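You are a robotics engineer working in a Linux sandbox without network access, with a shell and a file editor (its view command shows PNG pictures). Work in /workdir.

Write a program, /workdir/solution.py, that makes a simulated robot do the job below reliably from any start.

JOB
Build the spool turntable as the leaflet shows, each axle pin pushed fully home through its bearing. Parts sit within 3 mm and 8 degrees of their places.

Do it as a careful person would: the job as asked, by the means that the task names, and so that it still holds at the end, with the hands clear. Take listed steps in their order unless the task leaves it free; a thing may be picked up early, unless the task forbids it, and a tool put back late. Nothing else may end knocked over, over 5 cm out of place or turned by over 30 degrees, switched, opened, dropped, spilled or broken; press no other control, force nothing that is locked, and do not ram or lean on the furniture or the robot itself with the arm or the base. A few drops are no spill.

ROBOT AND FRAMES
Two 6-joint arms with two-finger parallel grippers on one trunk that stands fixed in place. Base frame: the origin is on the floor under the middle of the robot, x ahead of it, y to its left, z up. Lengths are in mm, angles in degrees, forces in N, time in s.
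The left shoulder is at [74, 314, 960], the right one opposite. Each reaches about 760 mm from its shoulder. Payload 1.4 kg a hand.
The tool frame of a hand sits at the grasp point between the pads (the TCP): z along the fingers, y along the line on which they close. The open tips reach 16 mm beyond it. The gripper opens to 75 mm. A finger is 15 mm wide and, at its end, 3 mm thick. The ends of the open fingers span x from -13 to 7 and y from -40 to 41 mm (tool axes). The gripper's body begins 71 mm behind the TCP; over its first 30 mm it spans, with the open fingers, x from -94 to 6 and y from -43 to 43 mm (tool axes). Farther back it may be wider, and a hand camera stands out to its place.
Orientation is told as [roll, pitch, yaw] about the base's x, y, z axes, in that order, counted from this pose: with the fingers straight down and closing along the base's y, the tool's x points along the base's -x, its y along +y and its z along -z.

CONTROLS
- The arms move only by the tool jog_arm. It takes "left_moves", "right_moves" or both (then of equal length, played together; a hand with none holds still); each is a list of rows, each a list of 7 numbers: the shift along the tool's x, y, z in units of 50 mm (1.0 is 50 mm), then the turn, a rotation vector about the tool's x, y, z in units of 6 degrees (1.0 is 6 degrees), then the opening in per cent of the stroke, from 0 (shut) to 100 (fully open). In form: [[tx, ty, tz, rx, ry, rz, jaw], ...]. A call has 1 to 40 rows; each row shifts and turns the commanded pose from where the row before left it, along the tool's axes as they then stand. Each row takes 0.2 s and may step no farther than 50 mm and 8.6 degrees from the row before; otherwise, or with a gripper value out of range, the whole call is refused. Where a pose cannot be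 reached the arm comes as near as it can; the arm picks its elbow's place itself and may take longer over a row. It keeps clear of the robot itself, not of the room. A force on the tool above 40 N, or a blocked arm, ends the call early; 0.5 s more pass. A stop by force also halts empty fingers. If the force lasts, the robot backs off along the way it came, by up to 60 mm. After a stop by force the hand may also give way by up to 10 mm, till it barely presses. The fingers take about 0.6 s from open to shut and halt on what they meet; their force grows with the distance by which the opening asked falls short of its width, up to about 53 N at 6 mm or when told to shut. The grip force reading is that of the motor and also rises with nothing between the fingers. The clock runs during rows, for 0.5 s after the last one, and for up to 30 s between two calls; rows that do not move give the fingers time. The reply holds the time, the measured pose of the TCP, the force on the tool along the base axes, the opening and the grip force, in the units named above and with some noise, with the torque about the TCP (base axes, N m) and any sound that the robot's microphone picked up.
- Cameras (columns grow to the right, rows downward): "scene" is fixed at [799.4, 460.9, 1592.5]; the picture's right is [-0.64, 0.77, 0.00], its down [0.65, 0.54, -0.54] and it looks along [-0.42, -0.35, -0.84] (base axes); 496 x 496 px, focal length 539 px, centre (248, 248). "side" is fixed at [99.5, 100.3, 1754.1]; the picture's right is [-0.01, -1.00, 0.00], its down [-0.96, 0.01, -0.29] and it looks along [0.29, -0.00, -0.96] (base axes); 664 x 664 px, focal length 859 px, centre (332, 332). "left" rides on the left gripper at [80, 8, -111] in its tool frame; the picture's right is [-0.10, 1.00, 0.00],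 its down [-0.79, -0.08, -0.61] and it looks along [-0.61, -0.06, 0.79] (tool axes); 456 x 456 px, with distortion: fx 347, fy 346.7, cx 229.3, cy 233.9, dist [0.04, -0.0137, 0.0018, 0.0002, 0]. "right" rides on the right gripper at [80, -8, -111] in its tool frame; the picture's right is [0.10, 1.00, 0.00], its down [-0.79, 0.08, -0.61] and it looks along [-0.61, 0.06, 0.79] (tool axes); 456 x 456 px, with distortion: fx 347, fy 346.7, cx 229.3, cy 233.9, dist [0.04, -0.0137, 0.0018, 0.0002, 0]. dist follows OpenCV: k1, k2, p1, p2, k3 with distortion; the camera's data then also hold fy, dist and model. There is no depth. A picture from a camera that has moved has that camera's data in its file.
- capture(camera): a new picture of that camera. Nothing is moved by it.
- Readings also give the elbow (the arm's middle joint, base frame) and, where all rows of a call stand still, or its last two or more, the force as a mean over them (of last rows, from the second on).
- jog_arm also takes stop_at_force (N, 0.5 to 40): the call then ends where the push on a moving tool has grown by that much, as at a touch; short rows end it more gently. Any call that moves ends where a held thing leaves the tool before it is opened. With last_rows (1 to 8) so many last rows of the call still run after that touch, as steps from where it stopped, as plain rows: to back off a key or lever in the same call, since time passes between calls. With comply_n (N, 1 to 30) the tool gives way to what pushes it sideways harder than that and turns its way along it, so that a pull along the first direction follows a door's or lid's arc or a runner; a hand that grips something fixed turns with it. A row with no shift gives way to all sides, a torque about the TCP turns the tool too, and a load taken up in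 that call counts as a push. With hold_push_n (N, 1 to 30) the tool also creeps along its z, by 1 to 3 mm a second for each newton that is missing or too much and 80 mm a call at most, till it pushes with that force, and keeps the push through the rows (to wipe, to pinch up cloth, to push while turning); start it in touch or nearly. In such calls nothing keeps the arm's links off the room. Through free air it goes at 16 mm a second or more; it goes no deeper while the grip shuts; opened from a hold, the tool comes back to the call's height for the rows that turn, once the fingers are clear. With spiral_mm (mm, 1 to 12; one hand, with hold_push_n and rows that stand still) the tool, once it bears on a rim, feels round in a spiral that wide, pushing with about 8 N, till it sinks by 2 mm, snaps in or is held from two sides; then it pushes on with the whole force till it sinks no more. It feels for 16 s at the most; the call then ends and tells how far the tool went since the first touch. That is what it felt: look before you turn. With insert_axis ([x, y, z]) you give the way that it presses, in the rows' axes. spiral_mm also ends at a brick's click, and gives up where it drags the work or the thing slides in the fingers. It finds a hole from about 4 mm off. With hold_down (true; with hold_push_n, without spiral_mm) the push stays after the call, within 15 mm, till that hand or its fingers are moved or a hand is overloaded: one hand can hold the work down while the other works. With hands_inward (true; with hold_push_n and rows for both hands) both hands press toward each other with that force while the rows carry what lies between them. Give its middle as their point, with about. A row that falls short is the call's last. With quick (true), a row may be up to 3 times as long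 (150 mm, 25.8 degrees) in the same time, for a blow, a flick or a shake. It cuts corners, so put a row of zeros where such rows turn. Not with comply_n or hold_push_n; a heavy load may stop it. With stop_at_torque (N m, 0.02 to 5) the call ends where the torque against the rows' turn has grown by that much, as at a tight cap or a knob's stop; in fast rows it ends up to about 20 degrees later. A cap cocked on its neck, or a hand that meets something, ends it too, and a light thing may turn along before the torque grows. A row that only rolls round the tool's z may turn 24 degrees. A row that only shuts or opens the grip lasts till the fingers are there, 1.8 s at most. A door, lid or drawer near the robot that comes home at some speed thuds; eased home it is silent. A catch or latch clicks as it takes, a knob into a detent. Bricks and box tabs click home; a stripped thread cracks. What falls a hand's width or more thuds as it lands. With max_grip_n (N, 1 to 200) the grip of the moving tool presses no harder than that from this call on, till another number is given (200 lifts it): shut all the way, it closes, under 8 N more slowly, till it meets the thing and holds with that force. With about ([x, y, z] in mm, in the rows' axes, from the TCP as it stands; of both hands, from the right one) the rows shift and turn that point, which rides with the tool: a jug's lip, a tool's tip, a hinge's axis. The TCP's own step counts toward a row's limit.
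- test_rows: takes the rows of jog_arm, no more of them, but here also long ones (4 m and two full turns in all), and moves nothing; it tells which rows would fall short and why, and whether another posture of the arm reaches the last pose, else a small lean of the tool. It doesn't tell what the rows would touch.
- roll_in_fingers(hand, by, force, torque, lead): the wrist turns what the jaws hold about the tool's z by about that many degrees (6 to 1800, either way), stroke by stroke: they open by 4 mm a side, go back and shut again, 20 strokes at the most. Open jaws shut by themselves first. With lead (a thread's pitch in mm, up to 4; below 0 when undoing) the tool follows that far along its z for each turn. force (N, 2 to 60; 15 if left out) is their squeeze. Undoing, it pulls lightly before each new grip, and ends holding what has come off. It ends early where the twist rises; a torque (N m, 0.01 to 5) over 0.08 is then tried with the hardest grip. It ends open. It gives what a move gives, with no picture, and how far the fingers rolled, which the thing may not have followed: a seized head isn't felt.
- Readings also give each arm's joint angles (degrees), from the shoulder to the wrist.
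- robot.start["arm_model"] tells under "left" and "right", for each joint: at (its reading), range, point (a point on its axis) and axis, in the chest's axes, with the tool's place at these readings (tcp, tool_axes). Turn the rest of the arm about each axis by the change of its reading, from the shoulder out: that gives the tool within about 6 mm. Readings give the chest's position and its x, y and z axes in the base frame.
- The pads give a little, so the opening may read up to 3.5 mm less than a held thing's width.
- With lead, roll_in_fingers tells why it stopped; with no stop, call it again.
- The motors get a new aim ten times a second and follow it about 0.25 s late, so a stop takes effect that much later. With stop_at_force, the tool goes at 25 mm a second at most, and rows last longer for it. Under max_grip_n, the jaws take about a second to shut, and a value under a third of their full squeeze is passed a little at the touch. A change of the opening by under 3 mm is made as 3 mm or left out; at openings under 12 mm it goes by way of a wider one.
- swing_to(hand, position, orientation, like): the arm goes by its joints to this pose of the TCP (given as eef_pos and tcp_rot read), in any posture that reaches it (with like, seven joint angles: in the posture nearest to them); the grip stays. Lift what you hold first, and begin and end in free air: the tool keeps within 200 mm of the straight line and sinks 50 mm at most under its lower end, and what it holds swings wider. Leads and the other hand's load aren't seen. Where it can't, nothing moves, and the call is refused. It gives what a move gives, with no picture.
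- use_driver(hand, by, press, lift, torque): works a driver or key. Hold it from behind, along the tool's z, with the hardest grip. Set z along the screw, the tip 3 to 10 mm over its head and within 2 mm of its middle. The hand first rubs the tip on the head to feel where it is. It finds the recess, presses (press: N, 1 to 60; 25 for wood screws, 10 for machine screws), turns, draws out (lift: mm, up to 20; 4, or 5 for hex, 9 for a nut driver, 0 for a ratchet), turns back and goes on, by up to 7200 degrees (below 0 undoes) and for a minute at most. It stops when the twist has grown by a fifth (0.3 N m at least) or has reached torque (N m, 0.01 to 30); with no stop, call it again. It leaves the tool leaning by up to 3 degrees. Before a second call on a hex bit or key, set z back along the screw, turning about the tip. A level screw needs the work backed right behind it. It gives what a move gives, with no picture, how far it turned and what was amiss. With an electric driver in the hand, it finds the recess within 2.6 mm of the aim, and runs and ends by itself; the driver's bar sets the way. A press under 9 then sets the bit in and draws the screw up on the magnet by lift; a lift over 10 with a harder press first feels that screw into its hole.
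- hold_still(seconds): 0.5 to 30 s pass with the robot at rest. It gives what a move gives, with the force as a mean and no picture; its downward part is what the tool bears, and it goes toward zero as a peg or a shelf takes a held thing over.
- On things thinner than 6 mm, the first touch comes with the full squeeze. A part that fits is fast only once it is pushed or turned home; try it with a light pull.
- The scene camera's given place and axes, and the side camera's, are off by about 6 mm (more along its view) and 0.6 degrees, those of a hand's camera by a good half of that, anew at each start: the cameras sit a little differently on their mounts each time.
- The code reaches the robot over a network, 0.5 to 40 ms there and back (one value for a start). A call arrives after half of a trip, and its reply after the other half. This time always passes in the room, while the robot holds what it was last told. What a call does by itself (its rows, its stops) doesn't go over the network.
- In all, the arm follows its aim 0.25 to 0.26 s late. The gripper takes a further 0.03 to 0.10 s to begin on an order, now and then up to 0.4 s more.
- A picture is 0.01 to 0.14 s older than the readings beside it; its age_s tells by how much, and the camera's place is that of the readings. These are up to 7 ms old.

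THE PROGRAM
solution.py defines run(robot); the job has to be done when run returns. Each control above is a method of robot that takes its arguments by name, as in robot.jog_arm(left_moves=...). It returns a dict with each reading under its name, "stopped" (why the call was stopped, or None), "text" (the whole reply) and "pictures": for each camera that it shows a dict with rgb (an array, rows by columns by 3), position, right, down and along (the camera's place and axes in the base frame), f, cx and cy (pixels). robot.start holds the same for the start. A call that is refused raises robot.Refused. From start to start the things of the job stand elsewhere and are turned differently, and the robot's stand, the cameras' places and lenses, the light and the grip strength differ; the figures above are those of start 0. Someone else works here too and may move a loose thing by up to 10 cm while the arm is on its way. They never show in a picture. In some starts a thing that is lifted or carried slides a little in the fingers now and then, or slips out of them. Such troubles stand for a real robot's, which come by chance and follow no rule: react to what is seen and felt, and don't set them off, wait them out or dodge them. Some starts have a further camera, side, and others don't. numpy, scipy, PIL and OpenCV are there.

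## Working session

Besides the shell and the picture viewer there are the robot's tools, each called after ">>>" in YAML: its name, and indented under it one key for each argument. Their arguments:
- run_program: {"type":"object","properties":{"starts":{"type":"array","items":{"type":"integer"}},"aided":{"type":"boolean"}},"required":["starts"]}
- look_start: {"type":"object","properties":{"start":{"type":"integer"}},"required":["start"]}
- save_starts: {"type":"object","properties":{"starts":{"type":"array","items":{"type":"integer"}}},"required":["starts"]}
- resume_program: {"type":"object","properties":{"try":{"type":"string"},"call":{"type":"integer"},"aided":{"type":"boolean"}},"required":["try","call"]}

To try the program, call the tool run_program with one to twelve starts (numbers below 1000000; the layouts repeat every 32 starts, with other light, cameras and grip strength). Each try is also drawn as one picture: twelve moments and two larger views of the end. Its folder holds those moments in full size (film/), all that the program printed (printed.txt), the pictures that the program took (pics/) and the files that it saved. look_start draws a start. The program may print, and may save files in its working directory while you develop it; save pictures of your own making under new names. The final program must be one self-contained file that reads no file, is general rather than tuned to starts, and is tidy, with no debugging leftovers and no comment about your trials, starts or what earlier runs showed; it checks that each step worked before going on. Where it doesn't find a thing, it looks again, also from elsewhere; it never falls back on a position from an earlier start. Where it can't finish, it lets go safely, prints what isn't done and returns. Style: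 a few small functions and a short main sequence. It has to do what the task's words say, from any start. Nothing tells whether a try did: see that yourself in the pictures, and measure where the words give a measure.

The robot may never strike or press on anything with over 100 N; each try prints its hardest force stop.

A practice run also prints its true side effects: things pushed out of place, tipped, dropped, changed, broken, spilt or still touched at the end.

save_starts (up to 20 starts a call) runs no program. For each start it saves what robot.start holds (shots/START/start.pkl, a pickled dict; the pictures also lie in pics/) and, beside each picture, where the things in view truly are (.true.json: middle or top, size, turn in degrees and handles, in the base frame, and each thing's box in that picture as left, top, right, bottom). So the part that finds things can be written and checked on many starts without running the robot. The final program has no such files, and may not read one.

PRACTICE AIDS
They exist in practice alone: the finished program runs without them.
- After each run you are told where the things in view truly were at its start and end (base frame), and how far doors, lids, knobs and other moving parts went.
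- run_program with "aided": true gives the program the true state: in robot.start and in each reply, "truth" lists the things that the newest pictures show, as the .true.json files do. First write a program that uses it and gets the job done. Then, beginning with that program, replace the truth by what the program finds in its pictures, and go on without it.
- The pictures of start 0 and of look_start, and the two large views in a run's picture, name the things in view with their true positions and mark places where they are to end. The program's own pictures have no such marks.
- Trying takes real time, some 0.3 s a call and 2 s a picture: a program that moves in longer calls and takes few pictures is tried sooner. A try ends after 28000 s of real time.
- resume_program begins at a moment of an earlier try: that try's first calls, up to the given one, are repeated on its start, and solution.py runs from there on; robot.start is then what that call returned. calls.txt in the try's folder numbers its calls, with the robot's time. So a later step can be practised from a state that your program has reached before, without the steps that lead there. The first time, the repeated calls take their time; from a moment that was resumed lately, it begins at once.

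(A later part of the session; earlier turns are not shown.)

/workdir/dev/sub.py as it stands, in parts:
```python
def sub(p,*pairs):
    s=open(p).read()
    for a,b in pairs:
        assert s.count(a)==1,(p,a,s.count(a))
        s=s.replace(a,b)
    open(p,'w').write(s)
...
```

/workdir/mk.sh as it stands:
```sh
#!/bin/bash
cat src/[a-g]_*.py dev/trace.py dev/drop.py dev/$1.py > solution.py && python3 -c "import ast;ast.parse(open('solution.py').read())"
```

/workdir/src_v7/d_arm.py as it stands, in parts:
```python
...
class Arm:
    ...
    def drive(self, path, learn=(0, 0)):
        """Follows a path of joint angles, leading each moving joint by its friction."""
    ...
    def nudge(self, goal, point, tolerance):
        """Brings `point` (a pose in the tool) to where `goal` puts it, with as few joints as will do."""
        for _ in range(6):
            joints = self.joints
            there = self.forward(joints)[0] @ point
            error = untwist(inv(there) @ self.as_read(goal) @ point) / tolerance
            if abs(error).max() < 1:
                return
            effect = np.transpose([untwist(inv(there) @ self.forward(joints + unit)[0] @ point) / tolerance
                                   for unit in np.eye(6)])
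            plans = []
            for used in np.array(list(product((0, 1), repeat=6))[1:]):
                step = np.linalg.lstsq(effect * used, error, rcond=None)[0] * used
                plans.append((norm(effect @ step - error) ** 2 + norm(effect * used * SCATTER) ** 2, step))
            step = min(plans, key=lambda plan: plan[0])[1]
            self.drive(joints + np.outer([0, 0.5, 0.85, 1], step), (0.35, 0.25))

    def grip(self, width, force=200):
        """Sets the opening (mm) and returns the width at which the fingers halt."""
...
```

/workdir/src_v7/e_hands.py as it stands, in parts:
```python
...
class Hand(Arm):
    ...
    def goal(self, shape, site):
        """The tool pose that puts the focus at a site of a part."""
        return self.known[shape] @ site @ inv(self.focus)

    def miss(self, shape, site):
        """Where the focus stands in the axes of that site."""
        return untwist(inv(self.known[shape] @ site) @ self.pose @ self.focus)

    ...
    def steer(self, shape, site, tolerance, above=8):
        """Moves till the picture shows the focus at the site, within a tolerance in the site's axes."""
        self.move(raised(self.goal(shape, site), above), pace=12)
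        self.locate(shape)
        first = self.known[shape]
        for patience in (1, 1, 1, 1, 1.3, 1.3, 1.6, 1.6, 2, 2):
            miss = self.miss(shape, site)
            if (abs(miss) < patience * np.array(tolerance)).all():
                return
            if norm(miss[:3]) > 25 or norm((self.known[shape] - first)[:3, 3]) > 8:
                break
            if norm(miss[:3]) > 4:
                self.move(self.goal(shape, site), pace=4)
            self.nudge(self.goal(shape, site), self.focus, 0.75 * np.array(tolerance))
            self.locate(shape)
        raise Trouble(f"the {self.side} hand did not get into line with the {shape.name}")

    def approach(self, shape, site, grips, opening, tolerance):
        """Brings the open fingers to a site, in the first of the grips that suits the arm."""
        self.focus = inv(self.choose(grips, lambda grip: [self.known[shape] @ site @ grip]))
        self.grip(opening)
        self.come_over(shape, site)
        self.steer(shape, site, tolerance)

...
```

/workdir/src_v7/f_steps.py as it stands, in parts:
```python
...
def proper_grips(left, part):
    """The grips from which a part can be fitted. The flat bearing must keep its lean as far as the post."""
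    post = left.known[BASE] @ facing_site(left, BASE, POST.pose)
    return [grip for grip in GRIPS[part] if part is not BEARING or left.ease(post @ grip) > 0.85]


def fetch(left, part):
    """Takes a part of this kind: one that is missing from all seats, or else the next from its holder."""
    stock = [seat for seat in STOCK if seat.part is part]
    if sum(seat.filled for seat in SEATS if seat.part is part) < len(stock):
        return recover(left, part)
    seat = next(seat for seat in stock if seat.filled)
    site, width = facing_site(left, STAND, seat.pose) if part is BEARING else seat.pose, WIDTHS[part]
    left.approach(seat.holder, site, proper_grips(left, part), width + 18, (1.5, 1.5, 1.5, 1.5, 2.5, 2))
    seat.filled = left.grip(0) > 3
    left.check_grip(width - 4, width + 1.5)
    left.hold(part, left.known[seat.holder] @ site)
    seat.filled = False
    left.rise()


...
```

```bash
cd /workdir && cat src/c_vision.py
```

```text
# ---------------------------------------------------------------- pictures

COLOURS = {"teal": (160, 200, 0.17), "orange": (10, 32, 0.16), "wood": (30, 75, 0.11), "red": (-25, 12, 0.2),
           "yellow": (36, 66, 0.24), "deep yellow": (36, 66, 0.42)}    # hue from, hue to, least saturation
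WIDE = (7, 5, 4, 3, 2, 1.5)    # how far (pixels) each round of a wide fit seeks an edge


def sample(image, pixels):
    pixels = pixels.astype(np.float32)
    return cv2.remap(image, pixels[..., 0], pixels[..., 1], cv2.INTER_LINEAR)


def white_point(image):
    """The commonest pale tint, which is that of the grey table."""
    value = image.max(2)
    pale = np.vstack([image[(value > 50) & (value < 240) & (image.min(2) > 0.6 * value)][::9], np.ones(3)])
    tints = pale / pale.mean(1, keepdims=True)
    kinds, counts = np.unique((40 * tints).round(), axis=0, return_counts=True)
    return np.median(tints[norm(tints - kinds[counts.argmax()] / 40, axis=1) < 0.05], axis=0).astype(np.float32)


class View:
    """A hand camera's picture, with the camera's pose in the frame in which poses are wanted."""

    def __init__(self, picture, pose):
        self.pose = pose
        self.lens = np.array([[picture["f"], 0, picture["cx"]], [0, picture["fy"], picture["cy"]], [0, 0, 1]])
        self.distortion = np.array(picture["dist"], float)
        self.image = cv2.GaussianBlur(picture["rgb"].astype(np.float32), (0, 0), 0.6)
        self.free = np.ones(self.image.shape[:2], np.float32)
        smooth = cv2.GaussianBlur(self.image, (0, 0), 0.8)
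        self.hue, self.saturation, value = cv2.split(cv2.cvtColor(smooth / white_point(smooth), cv2.COLOR_RGB2HSV))
        self.dark = value < 0.2 * np.percentile(value, 95)

    def mask(self, colour):
        if colour == "dark":
            return self.dark.astype(np.float32)
        low, high, least = COLOURS[colour]
        return (((self.hue - low) % 360 < high - low) & (self.saturation > least) & ~self.dark).astype(np.float32)

    def share(self, colour, pose, points):
        """The share of these points that show the colour."""
        return float(sample(self.mask(colour), self.project(pose, points)[None]).mean())

    def project(self, pose, points):
        x, y, z = apply(inv(self.pose) @ pose, points).T
        x, y = x / np.maximum(z, 1), y / np.maximum(z, 1)
        k1, k2, p1, p2, k3 = self.distortion
        r2 = np.minimum(x * x + y * y, 1.5)
        gain = 1 + r2 * (k1 + r2 * (k2 + r2 * k3)) + 2 * (p1 * y + p2 * x)
        return np.c_[x * gain + p2 * r2, y * gain + p1 * r2] * self.lens.diagonal()[:2] + self.lens[:2, 2]

    def hide(self, hulls, pose):
        """Leaves out of all fits what these bodies cover."""
        for hull in hulls:
            outline = cv2.convexHull(self.project(pose, hull).clip(-2000, 2000).round().astype(np.int32))
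            cv2.fillConvexPoly(self.free, outline, 0)
            cv2.polylines(self.free, [outline], True, 0, 3)

    def edges(self, shape, pose, reach, image, outline):
        """Model points, the picture edges nearest to them, the edges' normals and their weights."""
        index = shape.visible(apply(inv(pose), self.pose[:3, 3]), outline)
        index = index[sample(self.free, self.project(pose, shape.points)[None])[0, index] > 0.99]
        if len(index) < 12:
            return None
        points, pixels = shape.points[index], self.project(pose, shape.points[index])
        along = self.project(pose, points + 0.1 * shape.tangents[index]) - pixels
        normals = along[:, ::-1] * (1, -1) / (norm(along, axis=1, keepdims=True) + 1e-9)
        offsets = np.arange(-reach - 1.5, reach + 1.6, 0.5)
        lines = pixels[:, None] + normals[:, None] * offsets[:, None]
        profiles, free = sample(image, lines).reshape(*lines.shape[:2], -1), sample(self.free, lines) > 0.99
        slope = norm(profiles[:, 2:] - profiles[:, :-2], axis=2) * (free[:, 2:] & free[:, :-2])
        a, b, c, offsets = slope[:, :-2], slope[:, 1:-1], slope[:, 2:], offsets[2:-2]
        peaks = b * ((b >= a) & (b > c) & (a > 0) & (c > 0)) * np.exp(-1.5 * (offsets / reach) ** 2)
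        best = np.arange(len(index)), peaks.argmax(1)
        a, b, c = a[best], b[best], c[best]
        weights = np.clip((b - 3) / 12, 0, 1) * (peaks[best] > 0)
        offset = (offsets[best[1]] + 0.25 * (a - c) / np.minimum(a - 2 * b + c, -1e-6)) * (weights > 0)
        return points, pixels + normals * offset[:, None], normals, weights

    def fit(self, shape, guess, spread, reaches=(5, 4, 3, 2, 1.5), outline=False):
        """Draws the shape onto the picture's edges; gives its pose and the share of its edges that match."""
        image = 100 * cv2.GaussianBlur(self.mask(shape.colour), (0, 0), 1) if outline else self.image
        pose, prior = guess, np.diag(1 / np.square(spread))
        for reach in reaches:
            found = self.edges(shape, pose, reach, image, outline)
            if found is None:
                return pose, 0.0
            points, targets, normals, weights = found
            for _ in range(4):
                misses = ((targets - self.project(pose, points)) * normals).sum(1)
                trust = 0.3 * weights / (1 + (misses / (0.3 * reach)) ** 2) / max(1, reach / 2) ** 2
                seen = inv(self.pose) @ pose
                spots = apply(seen, points)
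                shifts = np.c_[normals, -(normals * spots[:, :2]).sum(1) / spots[:, 2]] @ seen[:3, :3]
                shifts *= self.lens[0, 0] / spots[:, 2:]
                slopes = np.c_[shifts, np.radians(np.cross(points, shifts))]
                pull = slopes.T @ (trust * misses) - prior @ untwist(inv(guess) @ pose)
                pose = pose @ twist(np.linalg.solve(slopes.T @ (slopes * trust[:, None]) + prior, pull))
        return pose, float(np.mean(weights * (abs(misses) < 0.8)) * min(1, len(points) / (3 * shape.radius)))

    def search(self, shape, guess, reach, turns=(0,)):
        """Slides the shape's silhouette over the plane of the guess to where it covers its colour best."""
        cell, eye = shape.radius / 45, apply(inv(guess), self.pose[:3, 3])
        half, size = 75, 75 + int(reach / cell)
        grid = (np.indices((2 * size + 1,) * 2).T - size) * cell
        pixels = self.project(guess, np.c_[grid.reshape(-1, 2), np.zeros(grid.size // 2)]).reshape(grid.shape)
        colour, free = sample(self.mask(shape.colour) * self.free, pixels), sample(self.free * ~self.dark, pixels)
        best = -np.inf, guess
        for turn in turns:
            inside = np.zeros((2 * half + 1,) * 2, np.float32)
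            for hull in shape.hulls:
                rays = apply(at(yaw=turn), hull) - eye
                shadow = (eye[:2] - rays[:, :2] * eye[2] / rays[:, 2:]) / cell + half
                cv2.fillConvexPoly(inside, cv2.convexHull(shadow.clip(-999, 999).round().astype(np.int32)), 1)
            around = cv2.dilate(inside, np.ones((13, 13))) - inside
            score = (cv2.matchTemplate(colour, 2 * inside - around, cv2.TM_CCORR)
                     - cv2.matchTemplate(free, inside, cv2.TM_CCORR)) / inside.sum()
            _, top, _, place = cv2.minMaxLoc(score)
            if top > best[0]:
                best = top, guess @ at(*(np.array(place) - size + half) * cell, 0, turn)
        return best


def best_of(fits):
    return max(fits, key=lambda fit: fit[1], default=(None, 0))


def track(view, shape, guess, reach=40):
    """The pose of a large part that lies within `reach` mm of the guess, and how well it fits."""
    turn = 5 if shape.symmetry > 1 else 0.01

    def best(starts):
        return best_of(view.fit(loaded(shape), pose, (10, 10, 5, 1.5, 1.5, turn), WIDE) for pose in starts)

    roughs = [view.search(shape, raised(guess, rise), reach)[1] for rise in (0, -7, 7, -14, 14)]
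    roughs = [view.fit(shape, pose, (10, 10, 4, 1.5, 1.5, turn), (14, 10, 7, 5, 3), outline=True)[0] for pose in roughs]
    pose, quality = best([guess, *roughs])
    for _ in range(3):
        ray = 0.05 * (pose - view.pose)[:3, 3]
        others = [at(yaw=-6), at(yaw=6)] if shape is BASE else [at(3), at(-3), at(0, 4), at(0, -4)]
        other, merit = best([at(*ray) @ pose, at(*-ray) @ pose] + [pose @ other for other in others])
        if merit < quality + 0.02:
            break
        pose, quality = other, merit
    return pose, quality


def load_seen(view, shape, pose):
    """How well each small part fits the picture at its place on this holder."""
    return [view.fit(seat.shape, pose @ seat.pose, (1, 1, 1, 1, 1, 1), (2, 1.5))[1]
            for seat in STOCK if seat.holder is shape]


def discover(view, shape):
    """The pose of a large part that stands anywhere in plain view, however turned, or None."""
    holder, ray = shape in (STAND, BOARD), view.pose[:3, :3] @ (0, -0.3, 1)
    table = at(*view.pose[:3, 3] + ray * (TABLE - view.pose[2, 3]) / ray[2])
    score, pose = view.search(shape, table, 400, range(0, 180, 6) if holder else (0,))
    if score < 0.55:
        return None
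    pose = view.fit(shape, view.search(shape, pose, 20)[1], (8, 8, 10, 2, 2, 5), (8, 6, 4, 3), outline=True)[0]
    fits = [view.fit(shape, pose @ at(yaw=turn), (4, 4, 6, 2, 2, 2), (3, 2, 1.5))
            for turn in range(0, shape.symmetry, 180 if holder else 5)]
    merits = [quality + sum(load_seen(view, shape, turned)) / 3 for turned, quality in fits]
    pose, quality = view.fit(shape, fits[np.argmax(merits)][0], (10, 10, 10, 3, 3, 5))
    if quality < 0.52 or view.search(shape, pose, 3)[0] < (0.85 if shape is PLATTER else 0.68):
        return None
    if holder:
        return pose if np.ptp(merits) > 0.1 and max(load_seen(view, shape, pose)) > 0.6 else None
    return pose if pose[0, 3] < 690 else None    # farther off stands the leaflet with its drawings


def table_edge(view, shape, pose):
    """How far toward the robot the table is seen to go on from a part that stands on it."""
    xs = apply(pose, shape.points)[:, 0].min() - np.arange(10, 200, 2)
    pixels = view.project(at(0, *pose[1:3, 3]), box(xs, range(-150, 151, 10), (0,)))
    shades = sample(view.image.max(2), pixels.reshape(len(xs), -1, 2))
    grey = np.median(shades[0])
    return np.median(xs[(abs(shades - grey) >= 0.3 * grey).argmax(0)])


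def seen_in(view, seat, holder):
    """How far the part in this seat stands out of it, or None if it is not there; `holder` is its holder's pose."""
    home, pin = holder @ seat.pose, seat.part is PIN
    starts = [twist([-gap, 0, 0, roll, 0, 0]) for gap in range(0, 18, 2) for roll in (-22, 0, 22)] if pin else [at()]
    spread = (2, 0.5, 0.5, 10, 1, 1) if pin else (1.5, 1.5, 1.5, 2, 2, 2)
    pose, quality = best_of(view.fit(seat.shape, home @ start, spread, (3, 2, 1.5)) for start in starts)
    shift = (inv(home) @ pose)[:3, 3]
    if pin:
        return -shift[0] if quality > 0.45 and view.share("yellow", pose, box(*[(-3, 0, 3)] * 3)) > 0.6 else None
    empty = seat.part is WHEEL and view.share(seat.holder.colour, home, box((-4, 0, 4), (-1, 1), (7,))) > 0.5
    return norm(shift) if quality > 0.52 and norm(shift) < 3 and not empty else None


def colour_shown(view, part, pose):
    """The share of a pin, or of a bearing's seal, that shows its colour."""
    if part is PIN:
        return view.share(part.colour, pose, box(range(-4, 26, 2), (-2, 2), (-2, 2)))
    return max(view.share(part.colour, pose @ face, lathe([(7.7, 0)])) for face, _ in part.rings[::3])


def fit_loose(view, part, guess):
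    """The pose of a loose small part, and a merit made up of its edges and its colour."""
    pose, quality = view.fit(part, guess, (5, 5, 5, 3, 3, 6), WIDE)
    return pose, 0.7 * quality + 0.3 * colour_shown(view, part, pose), part


def follow(view, part, guess, inertia=0.015):
    """The pose of a loose small part within some 15 mm of the guess, and its merit. Each mm aside costs `inertia`."""
    pose = guess
    for step in (8, 3):
        starts = [frame(guess[:3, :3], pose[:3, 3] + view.pose[:3, :2] @ shift)
                  for shift in product((-step, 0, step), repeat=2)]
        pose, merit, _ = max((fit_loose(view, part, start) for start in starts),
                             key=lambda fit: fit[1] - inertia * norm((fit[0] - guess)[:3, 3] @ view.pose[:3, :2]))
    return pose, merit


def loose_parts(view, part, table):
    """Fits a small part, in each way in which it can lie, stand or lean, to each blot of its colour."""
    mask = (view.mask(part.colour) * view.free).astype(np.uint8)
    if part is PIN:
        mask = cv2.erode(mask, np.ones((4, 4)))    # leaves out the shaded edges of the wood
        rests = [(PIN, at(yaw=yaw) @ pitched(tilt) @ at(-6)) for yaw in range(0, 360, 30) for tilt in (0, 28, -28)]
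        rests += [(PIN, at(yaw=yaw) @ pitched(-90)) for yaw in (0, 30, 60)]
    else:
        rests = [(BEARING, at(z=-3)), *((WHEEL, at(yaw=yaw) @ at(0, 3)) for yaw in range(0, 360, 15))]
        rests += [(BEARING, at(yaw=yaw) @ pitched(tilt)) for yaw in range(0, 360, 45) for tilt in (28, 56)]
    _, _, sizes, centres = cv2.connectedComponentsWithStats(cv2.dilate(mask, np.ones((13, 13))))
    for centre in centres[(sizes[:, 4] > 220) & (sizes[:, 4] < 6000)]:
        ray = view.pose[:3, :3] @ (*cv2.undistortPoints(centre, view.lens, view.distortion).ravel(), 1)
        place = at(*view.pose[:3, 3] + ray * (table + 10 - view.pose[2, 3]) / min(ray[2], -0.05))
        if norm((place - view.pose)[:3, 3]) < 420:
            fits = sorted((fit_loose(view, shape, place @ rest) for shape, rest in rests), key=lambda fit: fit[1])
            pose, merit, shape = best_of((*follow(view, shape, pose, 0), shape) for pose, _, shape in fits[-4:])
            in_view = sample(view.free, view.project(pose, shape.points)[None]).mean()
            red_around = view.share("red", frame(view.pose[:3, :3], pose[:3, 3]), lathe([(16, 0)]))
            if in_view > 0.65 and red_around < 0.2:
                yield pose, merit, shape


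def camera_mount(picture, tool, width):
    """The camera's pose in the tool, from where its own fingers stand in the picture."""
    axes = Rotation.from_matrix(np.c_[picture["right"], picture["down"], picture["along"]]).as_matrix()
    view = View(picture, inv(tool) @ frame(axes, picture["position"]))
    view.free[300:] = 0
    fingers, spread = finger_shape(round(width)), (4, 4, 4, 0.15, 0.15, 0.15)
    view.mask = lambda colour: np.log(view.image.max(2) + 10)
    fits = [view.fit(fingers, at(*start), spread, (9, 7, 5, 3, 2, 1.5), outline=True)
            for start in product((-5, 0, 5), (-4, 0, 4), (0,))]
    return inv(best_of(fits)[0]) @ view.pose
```

```bash
cd /workdir && cat dev/sub.py dev/m7.py dev/m4.py dev/drop.py && cat > /tmp/p.py <<'EOF'
exec(open('dev/sub.py').read())
sub('src/d_arm.py',
 ('''        """Brings `point` (a pose in the tool) to where `goal` puts it, with as few joints as will do."""''',
  '''        """Brings `point` (a pose in the tool) to where `goal` puts it, with few joints; tells if it got there."""'''),
 ('''            if abs(error).max() < 1:
                return
''','''            if abs(error).max() < 1:
                return True
'''),
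 ('''            self.drive(joints + np.outer([0, 0.5, 0.85, 1], step), (0.35, 0.25))
''','''            self.drive(joints + np.outer([0, 0.5, 0.85, 1], step), (0.35, 0.25))
        return False
'''))
sub('src/e_hands.py',
 ('''        first = self.known[shape]
''','''        first, stalls = self.known[shape], 0
'''),
 ('''            if norm(miss[:3]) > 25 or norm((self.known[shape] - first)[:3, 3]) > 8:
''','''            if norm(miss[:3]) > 25 or norm((self.known[shape] - first)[:3, 3]) > 8 or stalls > 2:
'''),
 ('''            self.nudge(self.goal(shape, site), self.focus, 0.75 * np.array(tolerance))
''','''            stalls += not self.nudge(self.goal(shape, site), self.focus, 0.75 * np.array(tolerance))
'''))
sub('src/f_steps.py',
 ('''    left.approach(seat.holder, site, proper_grips(left, part), width + 18, (1.5, 1.5, 1.5, 1.5, 2.5, 2))
''','''    try:
        left.approach(seat.holder, site, proper_grips(left, part), width + 18, (1.5, 1.5, 1.5, 1.5, 2.5, 2))
    except Trouble:
        seat.filled = seat.holder in left.missing    # if the holder is in its place, the part may not be
        raise
'''))
EOF
python3 /tmp/p.py; diff -r src src_v7; grep -n "nudge" dev/trace.py
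```

```text
def sub(p,*pairs):
    s=open(p).read()
    for a,b in pairs:
        assert s.count(a)==1,(p,a,s.count(a))
        s=s.replace(a,b)
    open(p,'w').write(s)
def between(p,a,b,new):
    s=open(p).read(); i=s.index(a); j=s.index(b,i) if b else len(s)
    open(p,'w').write(s[:i]+new+s[j:])
# full pipeline with drops injected at lift-off: PLAN = {part: which grips (0-based) get dropped}
PLAN={WHEEL:[0,2],PIN:[1],BEARING:[0]}
_run=run
hook(globals(),'attempt',None,lambda step,l,r: (checkpoint(l,r),say('==',step.__name__,round(l.reply['clock']))))
COUNT={}
def _ho(r,l,part,pose):
    if sys._getframe(2).f_code.co_name!='fetch': return
    k=COUNT[part]=COUNT.get(part,-1)+1
    if k in PLAN.get(part,()): DROP['at']=RNG.uniform(.3,1)
hook(Hand,'hold',_ho)
def run(robot):
    global RNG
    robot=Spy(robot); RNG=np.random.default_rng(int(abs(robot.start['left_wrist_force'][0]*10+robot.start['left_eef_pos'][0]*10)))
    try:
        _run(robot)
        robot.capture(camera='scene'); say('END',LOG[-2][1]['clock'])
    except Exception:
        import traceback; say('CRASH',traceback.format_exc()); raise
    finally: save()
# full pipeline with injected drops: PLAN = {part: which fetches (0-based) get dropped}
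PLAN={WHEEL:[1],PIN:[1],BEARING:[0]}
_run=run
hook(globals(),'attempt',None,lambda step,l,r: (checkpoint(l,r),say('==',step.__name__,round(l.reply['clock']))))
COUNT={}
def _fe(r,l,part):
    k=COUNT[part]=COUNT.get(part,-1)+1
    if k in PLAN.get(part,()): DROP['at']=RNG.uniform(.1,1)
hook(globals(),'fetch',_fe)
def run(robot):
    global RNG
    robot=Spy(robot); RNG=np.random.default_rng(int(abs(robot.start['left_wrist_force'][0]*10+robot.start['left_eef_pos'][0]*10)))
    try:
        _run(robot)
        robot.capture(camera='scene'); say('END',LOG[-2][1]['clock'])
    except Exception:
        import traceback; say('CRASH',traceback.format_exc()); raise
    finally: save()
# dev: lets the held part go in mid-move, as a slip would
DROP={'at':None}
_send=Arm.send
def send(self,aims,**o):
    if DROP['at'] is None or not getattr(self,'held',None) or o or len(aims)<7: return _send(self,aims,**o)
    if DROP.get('skip',0)>0: DROP['skip']-=1; return _send(self,aims,**o)
    k=max(3,int((len(aims)-5)*DROP['at'])); DROP['at']=None
    real=self.robot; jaw=min(100,(self.width+9)/.75)
    class R:
        def jog_arm(s,**kw):
            (key,rows),=kw.items()
            for r in rows[-2:]: r[6]=jaw
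            return real.jog_arm(**{key:rows})
    self.robot=R()
    try: _send(self,aims[:k+2][:38])
    finally: self.robot=real
    _send(self,[self.aim]*4); say('INJECTED DROP of',self.held.name,'at',self.pose[:3,3].round())
    raise Trouble('injected drop')
Arm.send=send
diff -r src/d_arm.py src_v7/d_arm.py
129c129
<         """Brings `point` (a pose in the tool) to where `goal` puts it, with few joints; tells if it got there."""
---
>         """Brings `point` (a pose in the tool) to where `goal` puts it, with as few joints as will do."""
135c135
<                 return True
---
>                 return
144d143
<         return False
diff -r src/e_hands.py src_v7/e_hands.py
166c166
<         first, stalls = self.known[shape], 0
---
>         first = self.known[shape]
171c171
<             if norm(miss[:3]) > 25 or norm((self.known[shape] - first)[:3, 3]) > 8 or stalls > 2:
---
>             if norm(miss[:3]) > 25 or norm((self.known[shape] - first)[:3, 3]) > 8:
175c175
<             stalls += not self.nudge(self.goal(shape, site), self.focus, 0.75 * np.array(tolerance))
---
>             self.nudge(self.goal(shape, site), self.focus, 0.75 * np.array(tolerance))
diff -r src/f_steps.py src_v7/f_steps.py
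232,236c232
<     try:
<         left.approach(seat.holder, site, proper_grips(left, part), width + 18, (1.5, 1.5, 1.5, 1.5, 2.5, 2))
<     except Trouble:
<         seat.filled = seat.holder in left.missing    # if the holder is in its place, the part may not be
<         raise
---
>     left.approach(seat.holder, site, proper_grips(left, part), width + 18, (1.5, 1.5, 1.5, 1.5, 2.5, 2))
67:    hook(Arm,'nudge',lambda r,h,g,p,t: say('  nudged to',untwist(inv(h.pose@p)@g@p).round(1)),lambda h,g,p,t: say('  nudge from',untwist(inv(h.pose@p)@g@p).round(1)))
```

```bash
cd /workdir && ./mk.sh m7 && cp -r src src_v8 && cat dev/trace.py | sed -n 1,80p
```

```text
import pickle, time, os
np.set_printoptions(suppress=True,linewidth=200,precision=2)
import sys
QS=[]; LOG=[]; VIEWS=[]; SPY=[]
class Spy:
    def __init__(s,r): s._r=r; s.start=r.start; s.Refused=r.Refused; s.n=0; s.truth=r.start.get('truth'); LOG.append(('start',dict(r.start),None)); SPY.append(s)
    def __getattr__(s,name):
        f=getattr(s._r,name)
        def g(**k):
            rep=f(**k); s.n+=1; LOG.append(('cap' if name=='capture' else name,dict(rep),k))
            if rep.get('truth'): s.truth=rep['truth']
            if rep.get('stopped'): say('   STOPPED',name,rep['stopped'])
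            return rep
        return g
_log=open('trace.txt','w')
import builtins
def say(*a): builtins.print(f'[{SPY[0].n}]',*a,file=_log,flush=True)
def thing(tr,n): return [t for t in tr if t['name']==n]
def overlay(view,items,scale=2):
    m=cv2.resize((255*(view.image[:380,:,::-1].clip(0,255)/255.)**.75).astype(np.uint8),None,fx=scale,fy=scale,interpolation=cv2.INTER_CUBIC)
    for k,(shape,T,q) in enumerate(items):
        i=shape.visible(apply(inv(T),view.pose[:3,3]))
        if not len(i): continue
        px=view.project(T,shape.points[i]); fr=sample(view.free,px[None])[0]
        for u,f in zip((px+.5)*scale-.5,fr):
            if abs(u).max()<5000 and (f>.99 or shape.radius<40): cv2.circle(m,(int(u[0]*16),int(u[1]*16)),7,(255,0,255) if shape.radius>40 else (255,0,0),-1,cv2.LINE_AA,4)
        cv2.putText(m,f'{shape.name} {q:.2f}',(3,m.shape[0]-30-22*k),0,.7,(0,255,0),2)
    cv2.putText(m,f'call {view.n}',(3,m.shape[0]-6),0,.7,(0,255,0),2)
    return m
def flush():
    os.makedirs('ov',exist_ok=True)
    if VIEWS:
        v=VIEWS[-1]; cv2.imwrite(f'ov/{v.n:04d}.jpg',overlay(v,v.items)); v.image=v.hue=v.saturation=v.free=v.dark=None
def save():
    flush()
    pickle.dump(LOG,open('log.pkl','wb')); pickle.dump([(v.n,v.pose,v.tool,v.width,[(s.name,T,q) for s,T,q in v.items]) for v in VIEWS],open('fits.pkl','wb'))
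def hook(owner,name,after=None,before=None):
    f=owner[name] if isinstance(owner,dict) else getattr(owner,name)
    def g(*a,**k):
        if before: before(*a,**k)
        try: r=f(*a,**k)
        except Trouble as e:
            if not hasattr(e,'said'): e.said=1; say('TROUBLE in',name,':',e)
            raise
        if after: after(r,*a,**k)
        return r
    if isinstance(owner,dict): owner[name]=g
    else: setattr(owner,name,g)
def pose6(T): return np.r_[T[:3,3],Rotation.from_matrix(T[:3,:3]).as_euler('xyz',degrees=True)].round(1)
if 'Hand' in globals():
    def _v(r,v,*a): v.items=[]; v.n=SPY[0].n; v.last=None
    hook(View,'__init__',_v)
    def _f(r,v,shape,*a,**k): v.last=(shape,*r); QS.append(r[1])
    hook(View,'fit',_f)
    def _l(r,h): r.tool=h.pose; r.width=h.width; flush(); VIEWS.append(r)
    hook(Hand,'look',_l)
    def _t(r,v,shape,guess,*a,**k): v.items.append((loaded(shape),*r)); say(f'  track {shape.name} q{r[1]:.2f}',pose6(r[0]),'moved',untwist(inv(guess)@r[0]).round(1))
    hook(globals(),'track',_t)
    def _d(r,v,shape,*a):
        say('  discover',shape.name,None if r is None else pose6(r))
        if r is not None: v.items.append((shape,r,v.last[2]))
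    hook(globals(),'discover',_d)
    def _h(r,h,v):
        q=QS[0]; v.items.append((h.held,h.pose@h.focus,q)); say(f'  held {h.held.name} q{QS[0]:.2f}/{max(QS):.2f}',pose6(pitched(180)@h.focus),'w',h.width)
    hook(Hand,'check_held',_h,lambda *a: QS.clear())
    hook(Arm,'grip',lambda r,h,w,*a: say(f'  grip {h.side} {w:.0f} -> {r}',h.reply[h.side+'_gripper_force']))
    hook(Arm,'nudge',lambda r,h,g,p,t: say('  nudged to',untwist(inv(h.pose@p)@g@p).round(1)),lambda h,g,p,t: say('  nudge from',untwist(inv(h.pose@p)@g@p).round(1)))
    hook(Hand,'steer',lambda r,h,s,site,*a,**k: say('  steered',h.miss(s,site).round(1),'lean',round(np.degrees(np.arccos(-h.pose[2,2]))),'j3',round(h.joints[2])))
    hook(Hand,'let_go',None,lambda h,w: say('  letgo',h.held.name,h.reply[h.side+'_wrist_force']))
    def _m(r,h,s,site):
        if h.held and sys._getframe(2).f_code.co_name!='steer': say('  miss',r.round(1))
    hook(Hand,'miss',_m)
    def _o(r,*a): say('  offset',r.round(1),'true',true_offset())
    hook(globals(),'offset',_o)
    def _s(r,v,s,b):
        if s.part is not PIN: v.items.append(v.last)
        say(f'  seen_in {s.part.name} {r if r is None else round(r,1)} q{max(QS[-27 if s.part is PIN else -1:]):.2f}')
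    hook(globals(),'seen_in',_s)
    def _fo(r,v,shape,guess,*a):
        if sys._getframe(2).f_code.co_name=='locate': v.items.append((shape,*r)); say(f'  follow {shape.name} m{r[1]:.2f}',pose6(r[0]),'moved',untwist(inv(guess)@r[0]).round(1))
```

>>> run_program:
  starts: [3668,3634,3681,3686,3693,3700]
  aided: true

```text
start 3668: the program ran to its end; ended at 901 s after 419 calls; force stops 0; side effects: none; picture: runs/033_start3668/film.png
truly, at the start (base frame, mm): teal turntable base middle [515.0, -32.0, 748.0], turned -64.0 degrees; skate bearing middle [557.0, 327.0, 750.0], turned -152.0 degrees; yellow axle pin middle [398.0, 332.0, 745.0], turned -57.0 degrees; skate bearing middle [552.0, 281.0, 750.0], turned -153.0 degrees; yellow axle pin middle [423.0, 293.0, 745.0], turned -57.0 degrees; skate bearing middle [547.0, 235.0, 750.0], turned -154.0 degrees; yellow axle pin middle [448.0, 255.0, 745.0], turned -57.0 degrees; skate bearing middle [542.0, 191.0, 751.0], turned -97.0 degrees; orange spool platter middle [521.0, -234.0, 746.0], turned 80.0 degrees; knurled collar middle [450.0, 800.0, 736.0], turned -90.0 degrees; red scrap tray middle [560.0, 620.0, 741.0], turned -90.0 degrees; pin board middle [422.0, 293.0, 736.0], turned -57.0 degrees; orange cooling duct middle [610.0, 760.0, 748.0], turned -90.0 degrees
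truly, at the end (base frame, mm): teal turntable base middle [450.0, 34.0, 748.0], turned 179.0 degrees; skate bearing middle [450.0, -12.0, 746.0], turned 179.0 degrees; yellow axle pin middle [449.0, -19.0, 746.0], turned 7.0 degrees; skate bearing middle [411.0, 58.0, 747.0], turned -121.0 degrees; yellow axle pin middle [405.0, 61.0, 747.0], turned -121.0 degrees; skate bearing middle [490.0, 57.0, 746.0], turned 119.0 degrees; yellow axle pin middle [496.0, 60.0, 747.0], turned 119.0 degrees; skate bearing middle [450.0, 34.0, 761.0], turned -142.0 degrees; orange spool platter middle [450.0, 34.0, 774.0], turned 111.0 degrees; pin board middle [422.0, 293.0, 736.0], turned -57.0 degrees; bearing stand middle [549.0, 259.0, 741.0], turned -97.0 degrees; red scrap tray middle [560.0, 620.0, 741.0], turned -90.0 degrees

start 3634: the program crashed; ended at 1192 s after 538 calls; force stops 0; side effects: none; picture: runs/033_start3634/film.png
truly, at the start (base frame, mm): teal turntable base middle [423.0, 21.0, 748.0], turned 99.0 degrees; skate bearing middle [482.0, 324.0, 750.0], turned -142.0 degrees; yellow axle pin middle [358.0, 286.0, 745.0], turned -92.0 degrees; skate bearing middle [484.0, 279.0, 750.0], turned -143.0 degrees; yellow axle pin middle [356.0, 240.0, 745.0], turned -92.0 degrees; skate bearing middle [487.0, 233.0, 750.0], turned -143.0 degrees; yellow axle pin middle [354.0, 194.0, 745.0], turned -92.0 degrees; skate bearing middle [489.0, 189.0, 751.0], turned -87.0 degrees; orange spool platter middle [462.0, -200.0, 746.0], turned -156.0 degrees; pin board middle [356.0, 240.0, 736.0], turned -92.0 degrees; bearing stand middle [486.0, 257.0, 741.0], turned -87.0 degrees
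truly, at the end (base frame, mm): teal turntable base middle [422.0, 22.0, 748.0], turned 50.0 degrees; skate bearing middle [177.0, 20.0, 49.0], turned -124.0 degrees; yellow axle pin middle [358.0, 286.0, 745.0], turned -92.0 degrees; skate bearing middle [465.0, 37.0, 747.0], turned 110.0 degrees; yellow axle pin middle [356.0, 240.0, 745.0], turned -92.0 degrees; skate bearing middle [387.0, 51.0, 747.0], turned 50.0 degrees; yellow axle pin middle [354.0, 194.0, 745.0], turned -92.0 degrees; skate bearing middle [492.0, 189.0, 751.0], turned -87.0 degrees; orange spool platter middle [462.0, -200.0, 746.0], turned -156.0 degrees; bearing stand middle [489.0, 257.0, 741.0], turned -87.0 degrees; pin board middle [356.0, 240.0, 736.0], turned -92.0 degrees; turntable leaflet middle [729.0, 235.0, 863.0], turned -90.0 degrees; red scrap tray middle [510.0, 570.0, 741.0], turned -90.0 degrees
Traceback (most recent call last):
  File "solution.py", line 1478, in run
    _run(robot)
    ~~~~^^^^^^^
  File "solution.py", line 1320, in run
    if not attempt(step, left, right):
           ~~~~~~~^^^^^^^^^^^^^^^^^^^
  File "solution.py", line 1365, in g
    try: r=f(*a,**k)
           ~^^^^^^^^
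  File "solution.py", line 1309, in attempt
    step(left, right)
    ~~~~^^^^^^^^^^^^^
  File "solution.py", line 1120, in fit_wheels
    fit_wheel(left, right)
    ~~~~~~~~~^^^^^^^^^^^^^
  File "solution.py", line 1098, in fit_wheel
    fetch(left, WHEEL)
    ~~~~~^^^^^^^^^^^^^
  File "solution.py", line 1365, in g
    try: r=f(*a,**k)
           ~^^^^^^^^
  File "solution.py", line 1069, in fetch
    return recover(left, part)
  File "solution.py", line 1365, in g
    try: r=f(*a,**k)
           ~^^^^^^^^
  File "solution.py", line 1039, in recover
    shape = find_stray(left, part, start)
  File "solution.py", line 1440, in find_stray
    _fs(*a)
    ~~~^^^^
  File "solution.py", line 1437, in _fs
    if len(HUNTS)>=2: raise RuntimeError('dev: hunts used up')
                      ^^^^^^^^^^^^^^^^^^^^^^^^^^^^^^^^^^^^^^^^
RuntimeError: dev: hunts used up

start 3681: the program ran to its end; ended at 888 s after 423 calls; force stops 0; side effects: none; picture: runs/033_start3681/film.png
truly, at the start (base frame, mm): teal turntable base middle [486.0, -54.0, 748.0], turned -96.0 degrees; skate bearing middle [573.0, 239.0, 750.0], turned -155.0 degrees; yellow axle pin middle [443.0, 211.0, 745.0], turned -107.0 degrees; skate bearing middle [566.0, 194.0, 750.0], turned -155.0 degrees; yellow axle pin middle [429.0, 167.0, 745.0], turned -107.0 degrees; skate bearing middle [560.0, 149.0, 750.0], turned -156.0 degrees; yellow axle pin middle [416.0, 123.0, 745.0], turned -107.0 degrees; skate bearing middle [553.0, 105.0, 751.0], turned -99.0 degrees; orange spool platter middle [464.0, -256.0, 746.0], turned -81.0 degrees; red scrap tray middle [510.0, 520.0, 741.0], turned -90.0 degrees; knurled collar middle [400.0, 700.0, 736.0], turned -90.0 degrees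; blue silicone sock middle [470.0, 650.0, 744.0], turned -90.0 degrees; pin board middle [429.0, 167.0, 736.0], turned -107.0 degrees; winder leaflet middle [731.0, -240.0, 863.0], turned 90.0 degrees; orange cooling duct middle [560.0, 660.0, 748.0], turned -90.0 degrees; bearing stand middle [563.0, 172.0, 741.0], turned -99.0 degrees
truly, at the end (base frame, mm): teal turntable base middle [429.0, -20.0, 748.0], turned 171.0 degrees; skate bearing middle [422.0, -65.0, 746.0], turned -9.0 degrees; yellow axle pin middle [420.0, -72.0, 746.0], turned -12.0 degrees; skate bearing middle [393.0, 9.0, 746.0], turned -129.0 degrees; yellow axle pin middle [388.0, 14.0, 746.0], turned -130.0 degrees; skate bearing middle [472.0, -3.0, 746.0], turned -69.0 degrees; yellow axle pin middle [479.0, -1.0, 746.0], turned 109.0 degrees; skate bearing middle [429.0, -19.0, 761.0], turned -114.0 degrees; orange spool platter middle [429.0, -19.0, 774.0], turned -55.0 degrees; pin board middle [429.0, 167.0, 736.0], turned -107.0 degrees; red scrap tray middle [510.0, 520.0, 741.0], turned -90.0 degrees; blue silicone sock middle [470.0, 650.0, 744.0], turned -90.0 degrees; knurled collar middle [400.0, 700.0, 736.0], turned -90.0 degrees; bearing stand middle [561.0, 174.0, 741.0], turned -100.0 degrees; orange cooling duct middle [560.0, 660.0, 748.0], turned -90.0 degrees

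start 3686: the program ran to its end; ended at 861 s after 397 calls; force stops 0; side effects: none; picture: runs/033_start3686/film.png
truly, at the start (base frame, mm): teal turntable base middle [518.0, -22.0, 748.0], turned 18.0 degrees; skate bearing middle [544.0, 309.0, 750.0], turned -151.0 degrees; yellow axle pin middle [357.0, 177.0, 745.0], turned -73.0 degrees; skate bearing middle [540.0, 263.0, 750.0], turned -151.0 degrees; yellow axle pin middle [370.0, 133.0, 745.0], turned -73.0 degrees; skate bearing middle [536.0, 217.0, 750.0], turned -152.0 degrees; yellow axle pin middle [383.0, 89.0, 745.0], turned -73.0 degrees; skate bearing middle [532.0, 173.0, 751.0], turned -95.0 degrees; orange spool platter middle [472.0, -254.0, 746.0], turned -52.0 degrees; red scrap tray middle [510.0, 570.0, 741.0], turned -90.0 degrees; pin board middle [370.0, 133.0, 736.0], turned -73.0 degrees; blue silicone sock middle [470.0, 700.0, 744.0], turned -90.0 degrees; winder leaflet middle [731.0, -190.0, 863.0], turned 90.0 degrees; bearing stand middle [538.0, 241.0, 741.0], turned -95.0 degrees
truly, at the end (base frame, mm): teal turntable base middle [405.0, -37.0, 748.0], turned -75.0 degrees; skate bearing middle [372.0, -5.0, 747.0], turned 43.0 degrees; yellow axle pin middle [392.0, -89.0, 746.0], turned -14.0 degrees; skate bearing middle [393.0, -82.0, 746.0], turned 165.0 degrees; yellow axle pin middle [367.0, 0.0, 746.0], turned -135.0 degrees; skate bearing middle [449.0, -25.0, 746.0], turned -76.0 degrees; yellow axle pin middle [456.0, -23.0, 746.0], turned 106.0 degrees; skate bearing middle [405.0, -37.0, 761.0], turned -123.0 degrees; orange spool platter middle [405.0, -37.0, 774.0], turned -21.0 degrees; pin board middle [370.0,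 133.0, 736.0], turned -73.0 degrees; bearing stand middle [536.0, 242.0, 741.0], turned -96.0 degrees; red scrap tray middle [510.0, 570.0, 741.0], turned -90.0 degrees; blue silicone sock middle [470.0, 700.0, 744.0], turned -90.0 degrees

start 3693: the program ran to its end; ended at 791 s after 371 calls; force stops 0; side effects: none; picture: runs/033_start3693/film.png
truly, at the start (base frame, mm): teal turntable base middle [449.0, -52.0, 748.0], turned -29.0 degrees; skate bearing middle [574.0, 211.0, 750.0], turned -160.0 degrees; yellow axle pin middle [375.0, 243.0, 745.0], turned -93.0 degrees; skate bearing middle [563.0, 167.0, 750.0], turned -161.0 degrees; yellow axle pin middle [372.0, 197.0, 745.0], turned -93.0 degrees; skate bearing middle [552.0, 122.0, 750.0], turned -161.0 degrees; yellow axle pin middle [370.0, 151.0, 745.0], turned -93.0 degrees; skate bearing middle [541.0, 79.0, 751.0], turned -104.0 degrees; orange spool platter middle [495.0, -252.0, 746.0], turned 171.0 degrees; pin board middle [372.0, 197.0, 736.0], turned -93.0 degrees; bearing stand middle [557.0, 145.0, 741.0], turned -104.0 degrees; red scrap tray middle [510.0, 520.0, 741.0], turned -90.0 degrees; turntable leaflet middle [729.0, 185.0, 863.0], turned -90.0 degrees
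truly, at the end (base frame, mm): teal turntable base middle [418.0, 4.0, 748.0], turned 169.0 degrees; skate bearing middle [383.0, 34.0, 746.0], turned -131.0 degrees; yellow axle pin middle [408.0, -48.0, 746.0], turned -8.0 degrees; skate bearing middle [409.0, -41.0, 746.0], turned -10.0 degrees; yellow axle pin middle [378.0, 39.0, 746.0], turned -130.0 degrees; skate bearing middle [461.0, 19.0, 746.0], turned 109.0 degrees; yellow axle pin middle [468.0, 21.0, 747.0], turned 109.0 degrees; skate bearing middle [418.0, 4.0, 761.0], turned -118.0 degrees; orange spool platter middle [417.0, 4.0, 774.0], turned -155.0 degrees; pin board middle [372.0, 197.0, 736.0], turned -93.0 degrees; red scrap tray middle [510.0, 520.0, 741.0], turned -90.0 degrees; bearing stand middle [553.0, 147.0, 741.0], turned -107.0 degrees

start 3700: the program ran to its end; ended at 856 s after 398 calls; force stops 0; side effects: none; picture: runs/033_start3700/film.png
truly, at the start (base frame, mm): teal turntable base middle [515.0, -32.0, 748.0], turned -64.0 degrees; skate bearing middle [557.0, 327.0, 750.0], turned -152.0 degrees; yellow axle pin middle [398.0, 332.0, 745.0], turned -57.0 degrees; skate bearing middle [552.0, 281.0, 750.0], turned -153.0 degrees; yellow axle pin middle [423.0, 293.0, 745.0], turned -57.0 degrees; skate bearing middle [547.0, 235.0, 750.0], turned -154.0 degrees; yellow axle pin middle [448.0, 255.0, 745.0], turned -57.0 degrees; skate bearing middle [542.0, 191.0, 751.0], turned -97.0 degrees; orange spool platter middle [521.0, -234.0, 746.0], turned 80.0 degrees; pin board middle [422.0, 293.0, 736.0], turned -57.0 degrees
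truly, at the end (base frame, mm): teal turntable base middle [449.0, 33.0, 748.0], turned 57.0 degrees; skate bearing middle [411.0, 57.0, 746.0], turned 57.0 degrees; yellow axle pin middle [496.0, 57.0, 746.0], turned -54.0 degrees; skate bearing middle [490.0, 53.0, 746.0], turned -63.0 degrees; yellow axle pin middle [404.0, 61.0, 746.0], turned -121.0 degrees; skate bearing middle [447.0, -13.0, 746.0], turned 177.0 degrees; yellow axle pin middle [446.0, -21.0, 746.0], turned -6.0 degrees; skate bearing middle [449.0, 32.0, 761.0], turned -118.0 degrees; orange spool platter middle [448.0, 32.0, 774.0], turned 112.0 degrees; pin board middle [422.0, 293.0, 736.0], turned -57.0 degrees; bearing stand middle [546.0, 261.0, 741.0], turned -99.0 degrees; red scrap tray middle [560.0, 620.0, 741.0], turned -90.0 degrees
```

```bash
cd /workdir && for s in 3668 3634 3681 3686 3693 3700; do echo "== $s"; cat runs/033_start$s/printed.txt | grep -v "^ " | head -20 | cut -c1-110; done; grep -n "INJECTED\|TROUBLE" runs/033_start3634/trace.txt; cat dev/hist.py
```

```text
== 3668
== 3634
Traceback (most recent call last):
RuntimeError: dev: hunts used up
== 3681
== 3686
== 3693
== 3700
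28:[31] INJECTED DROP of upright bearing at [485. 230. 829.]
29:[31] TROUBLE in fetch : injected drop
65:[66] TROUBLE in steer : the left hand cannot reach [502. 245. 747.]
100:[90] TROUBLE in recover : the left hand missed its grip
129:[109] TROUBLE in steer : the left hand cannot reach [495. 243. 751.]
158:[128] TROUBLE in steer : the left hand cannot reach [495. 244. 752.]
196:[170] TROUBLE in steer : the left hand did not get into line with the upright bearing
234:[199] TROUBLE in recover : the upright bearing lay the wrong way round
371:[322] INJECTED DROP of upright bearing at [484. 327. 829.]
372:[322] TROUBLE in fetch : injected drop
498:[422] TROUBLE in find_stray : the upright bearing that fell is not to be seen
627:[529] TROUBLE in find_stray : the upright bearing that fell is not to be seen
# history of the true places of things whose name has argv[2], from log.pkl
import sys,pickle
L=pickle.load(open(f'runs/{sys.argv[1]}/log.pkl','rb')); last=None
a,b=(int(x) for x in sys.argv[3:5])
for n,(tag,rep,cmd) in enumerate(L):
    if a<=n<=b and rep.get('truth'):
        c=[(tuple(int(x) for x in t['centre']),t['yaw'],t['tilt']) for t in rep['truth'] if sys.argv[2] in t['name']]
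        k=[tuple(x//4 for x in y[0]) for y in c]
        if k!=last and c: print(n,tag,c)
        last=k or last
```

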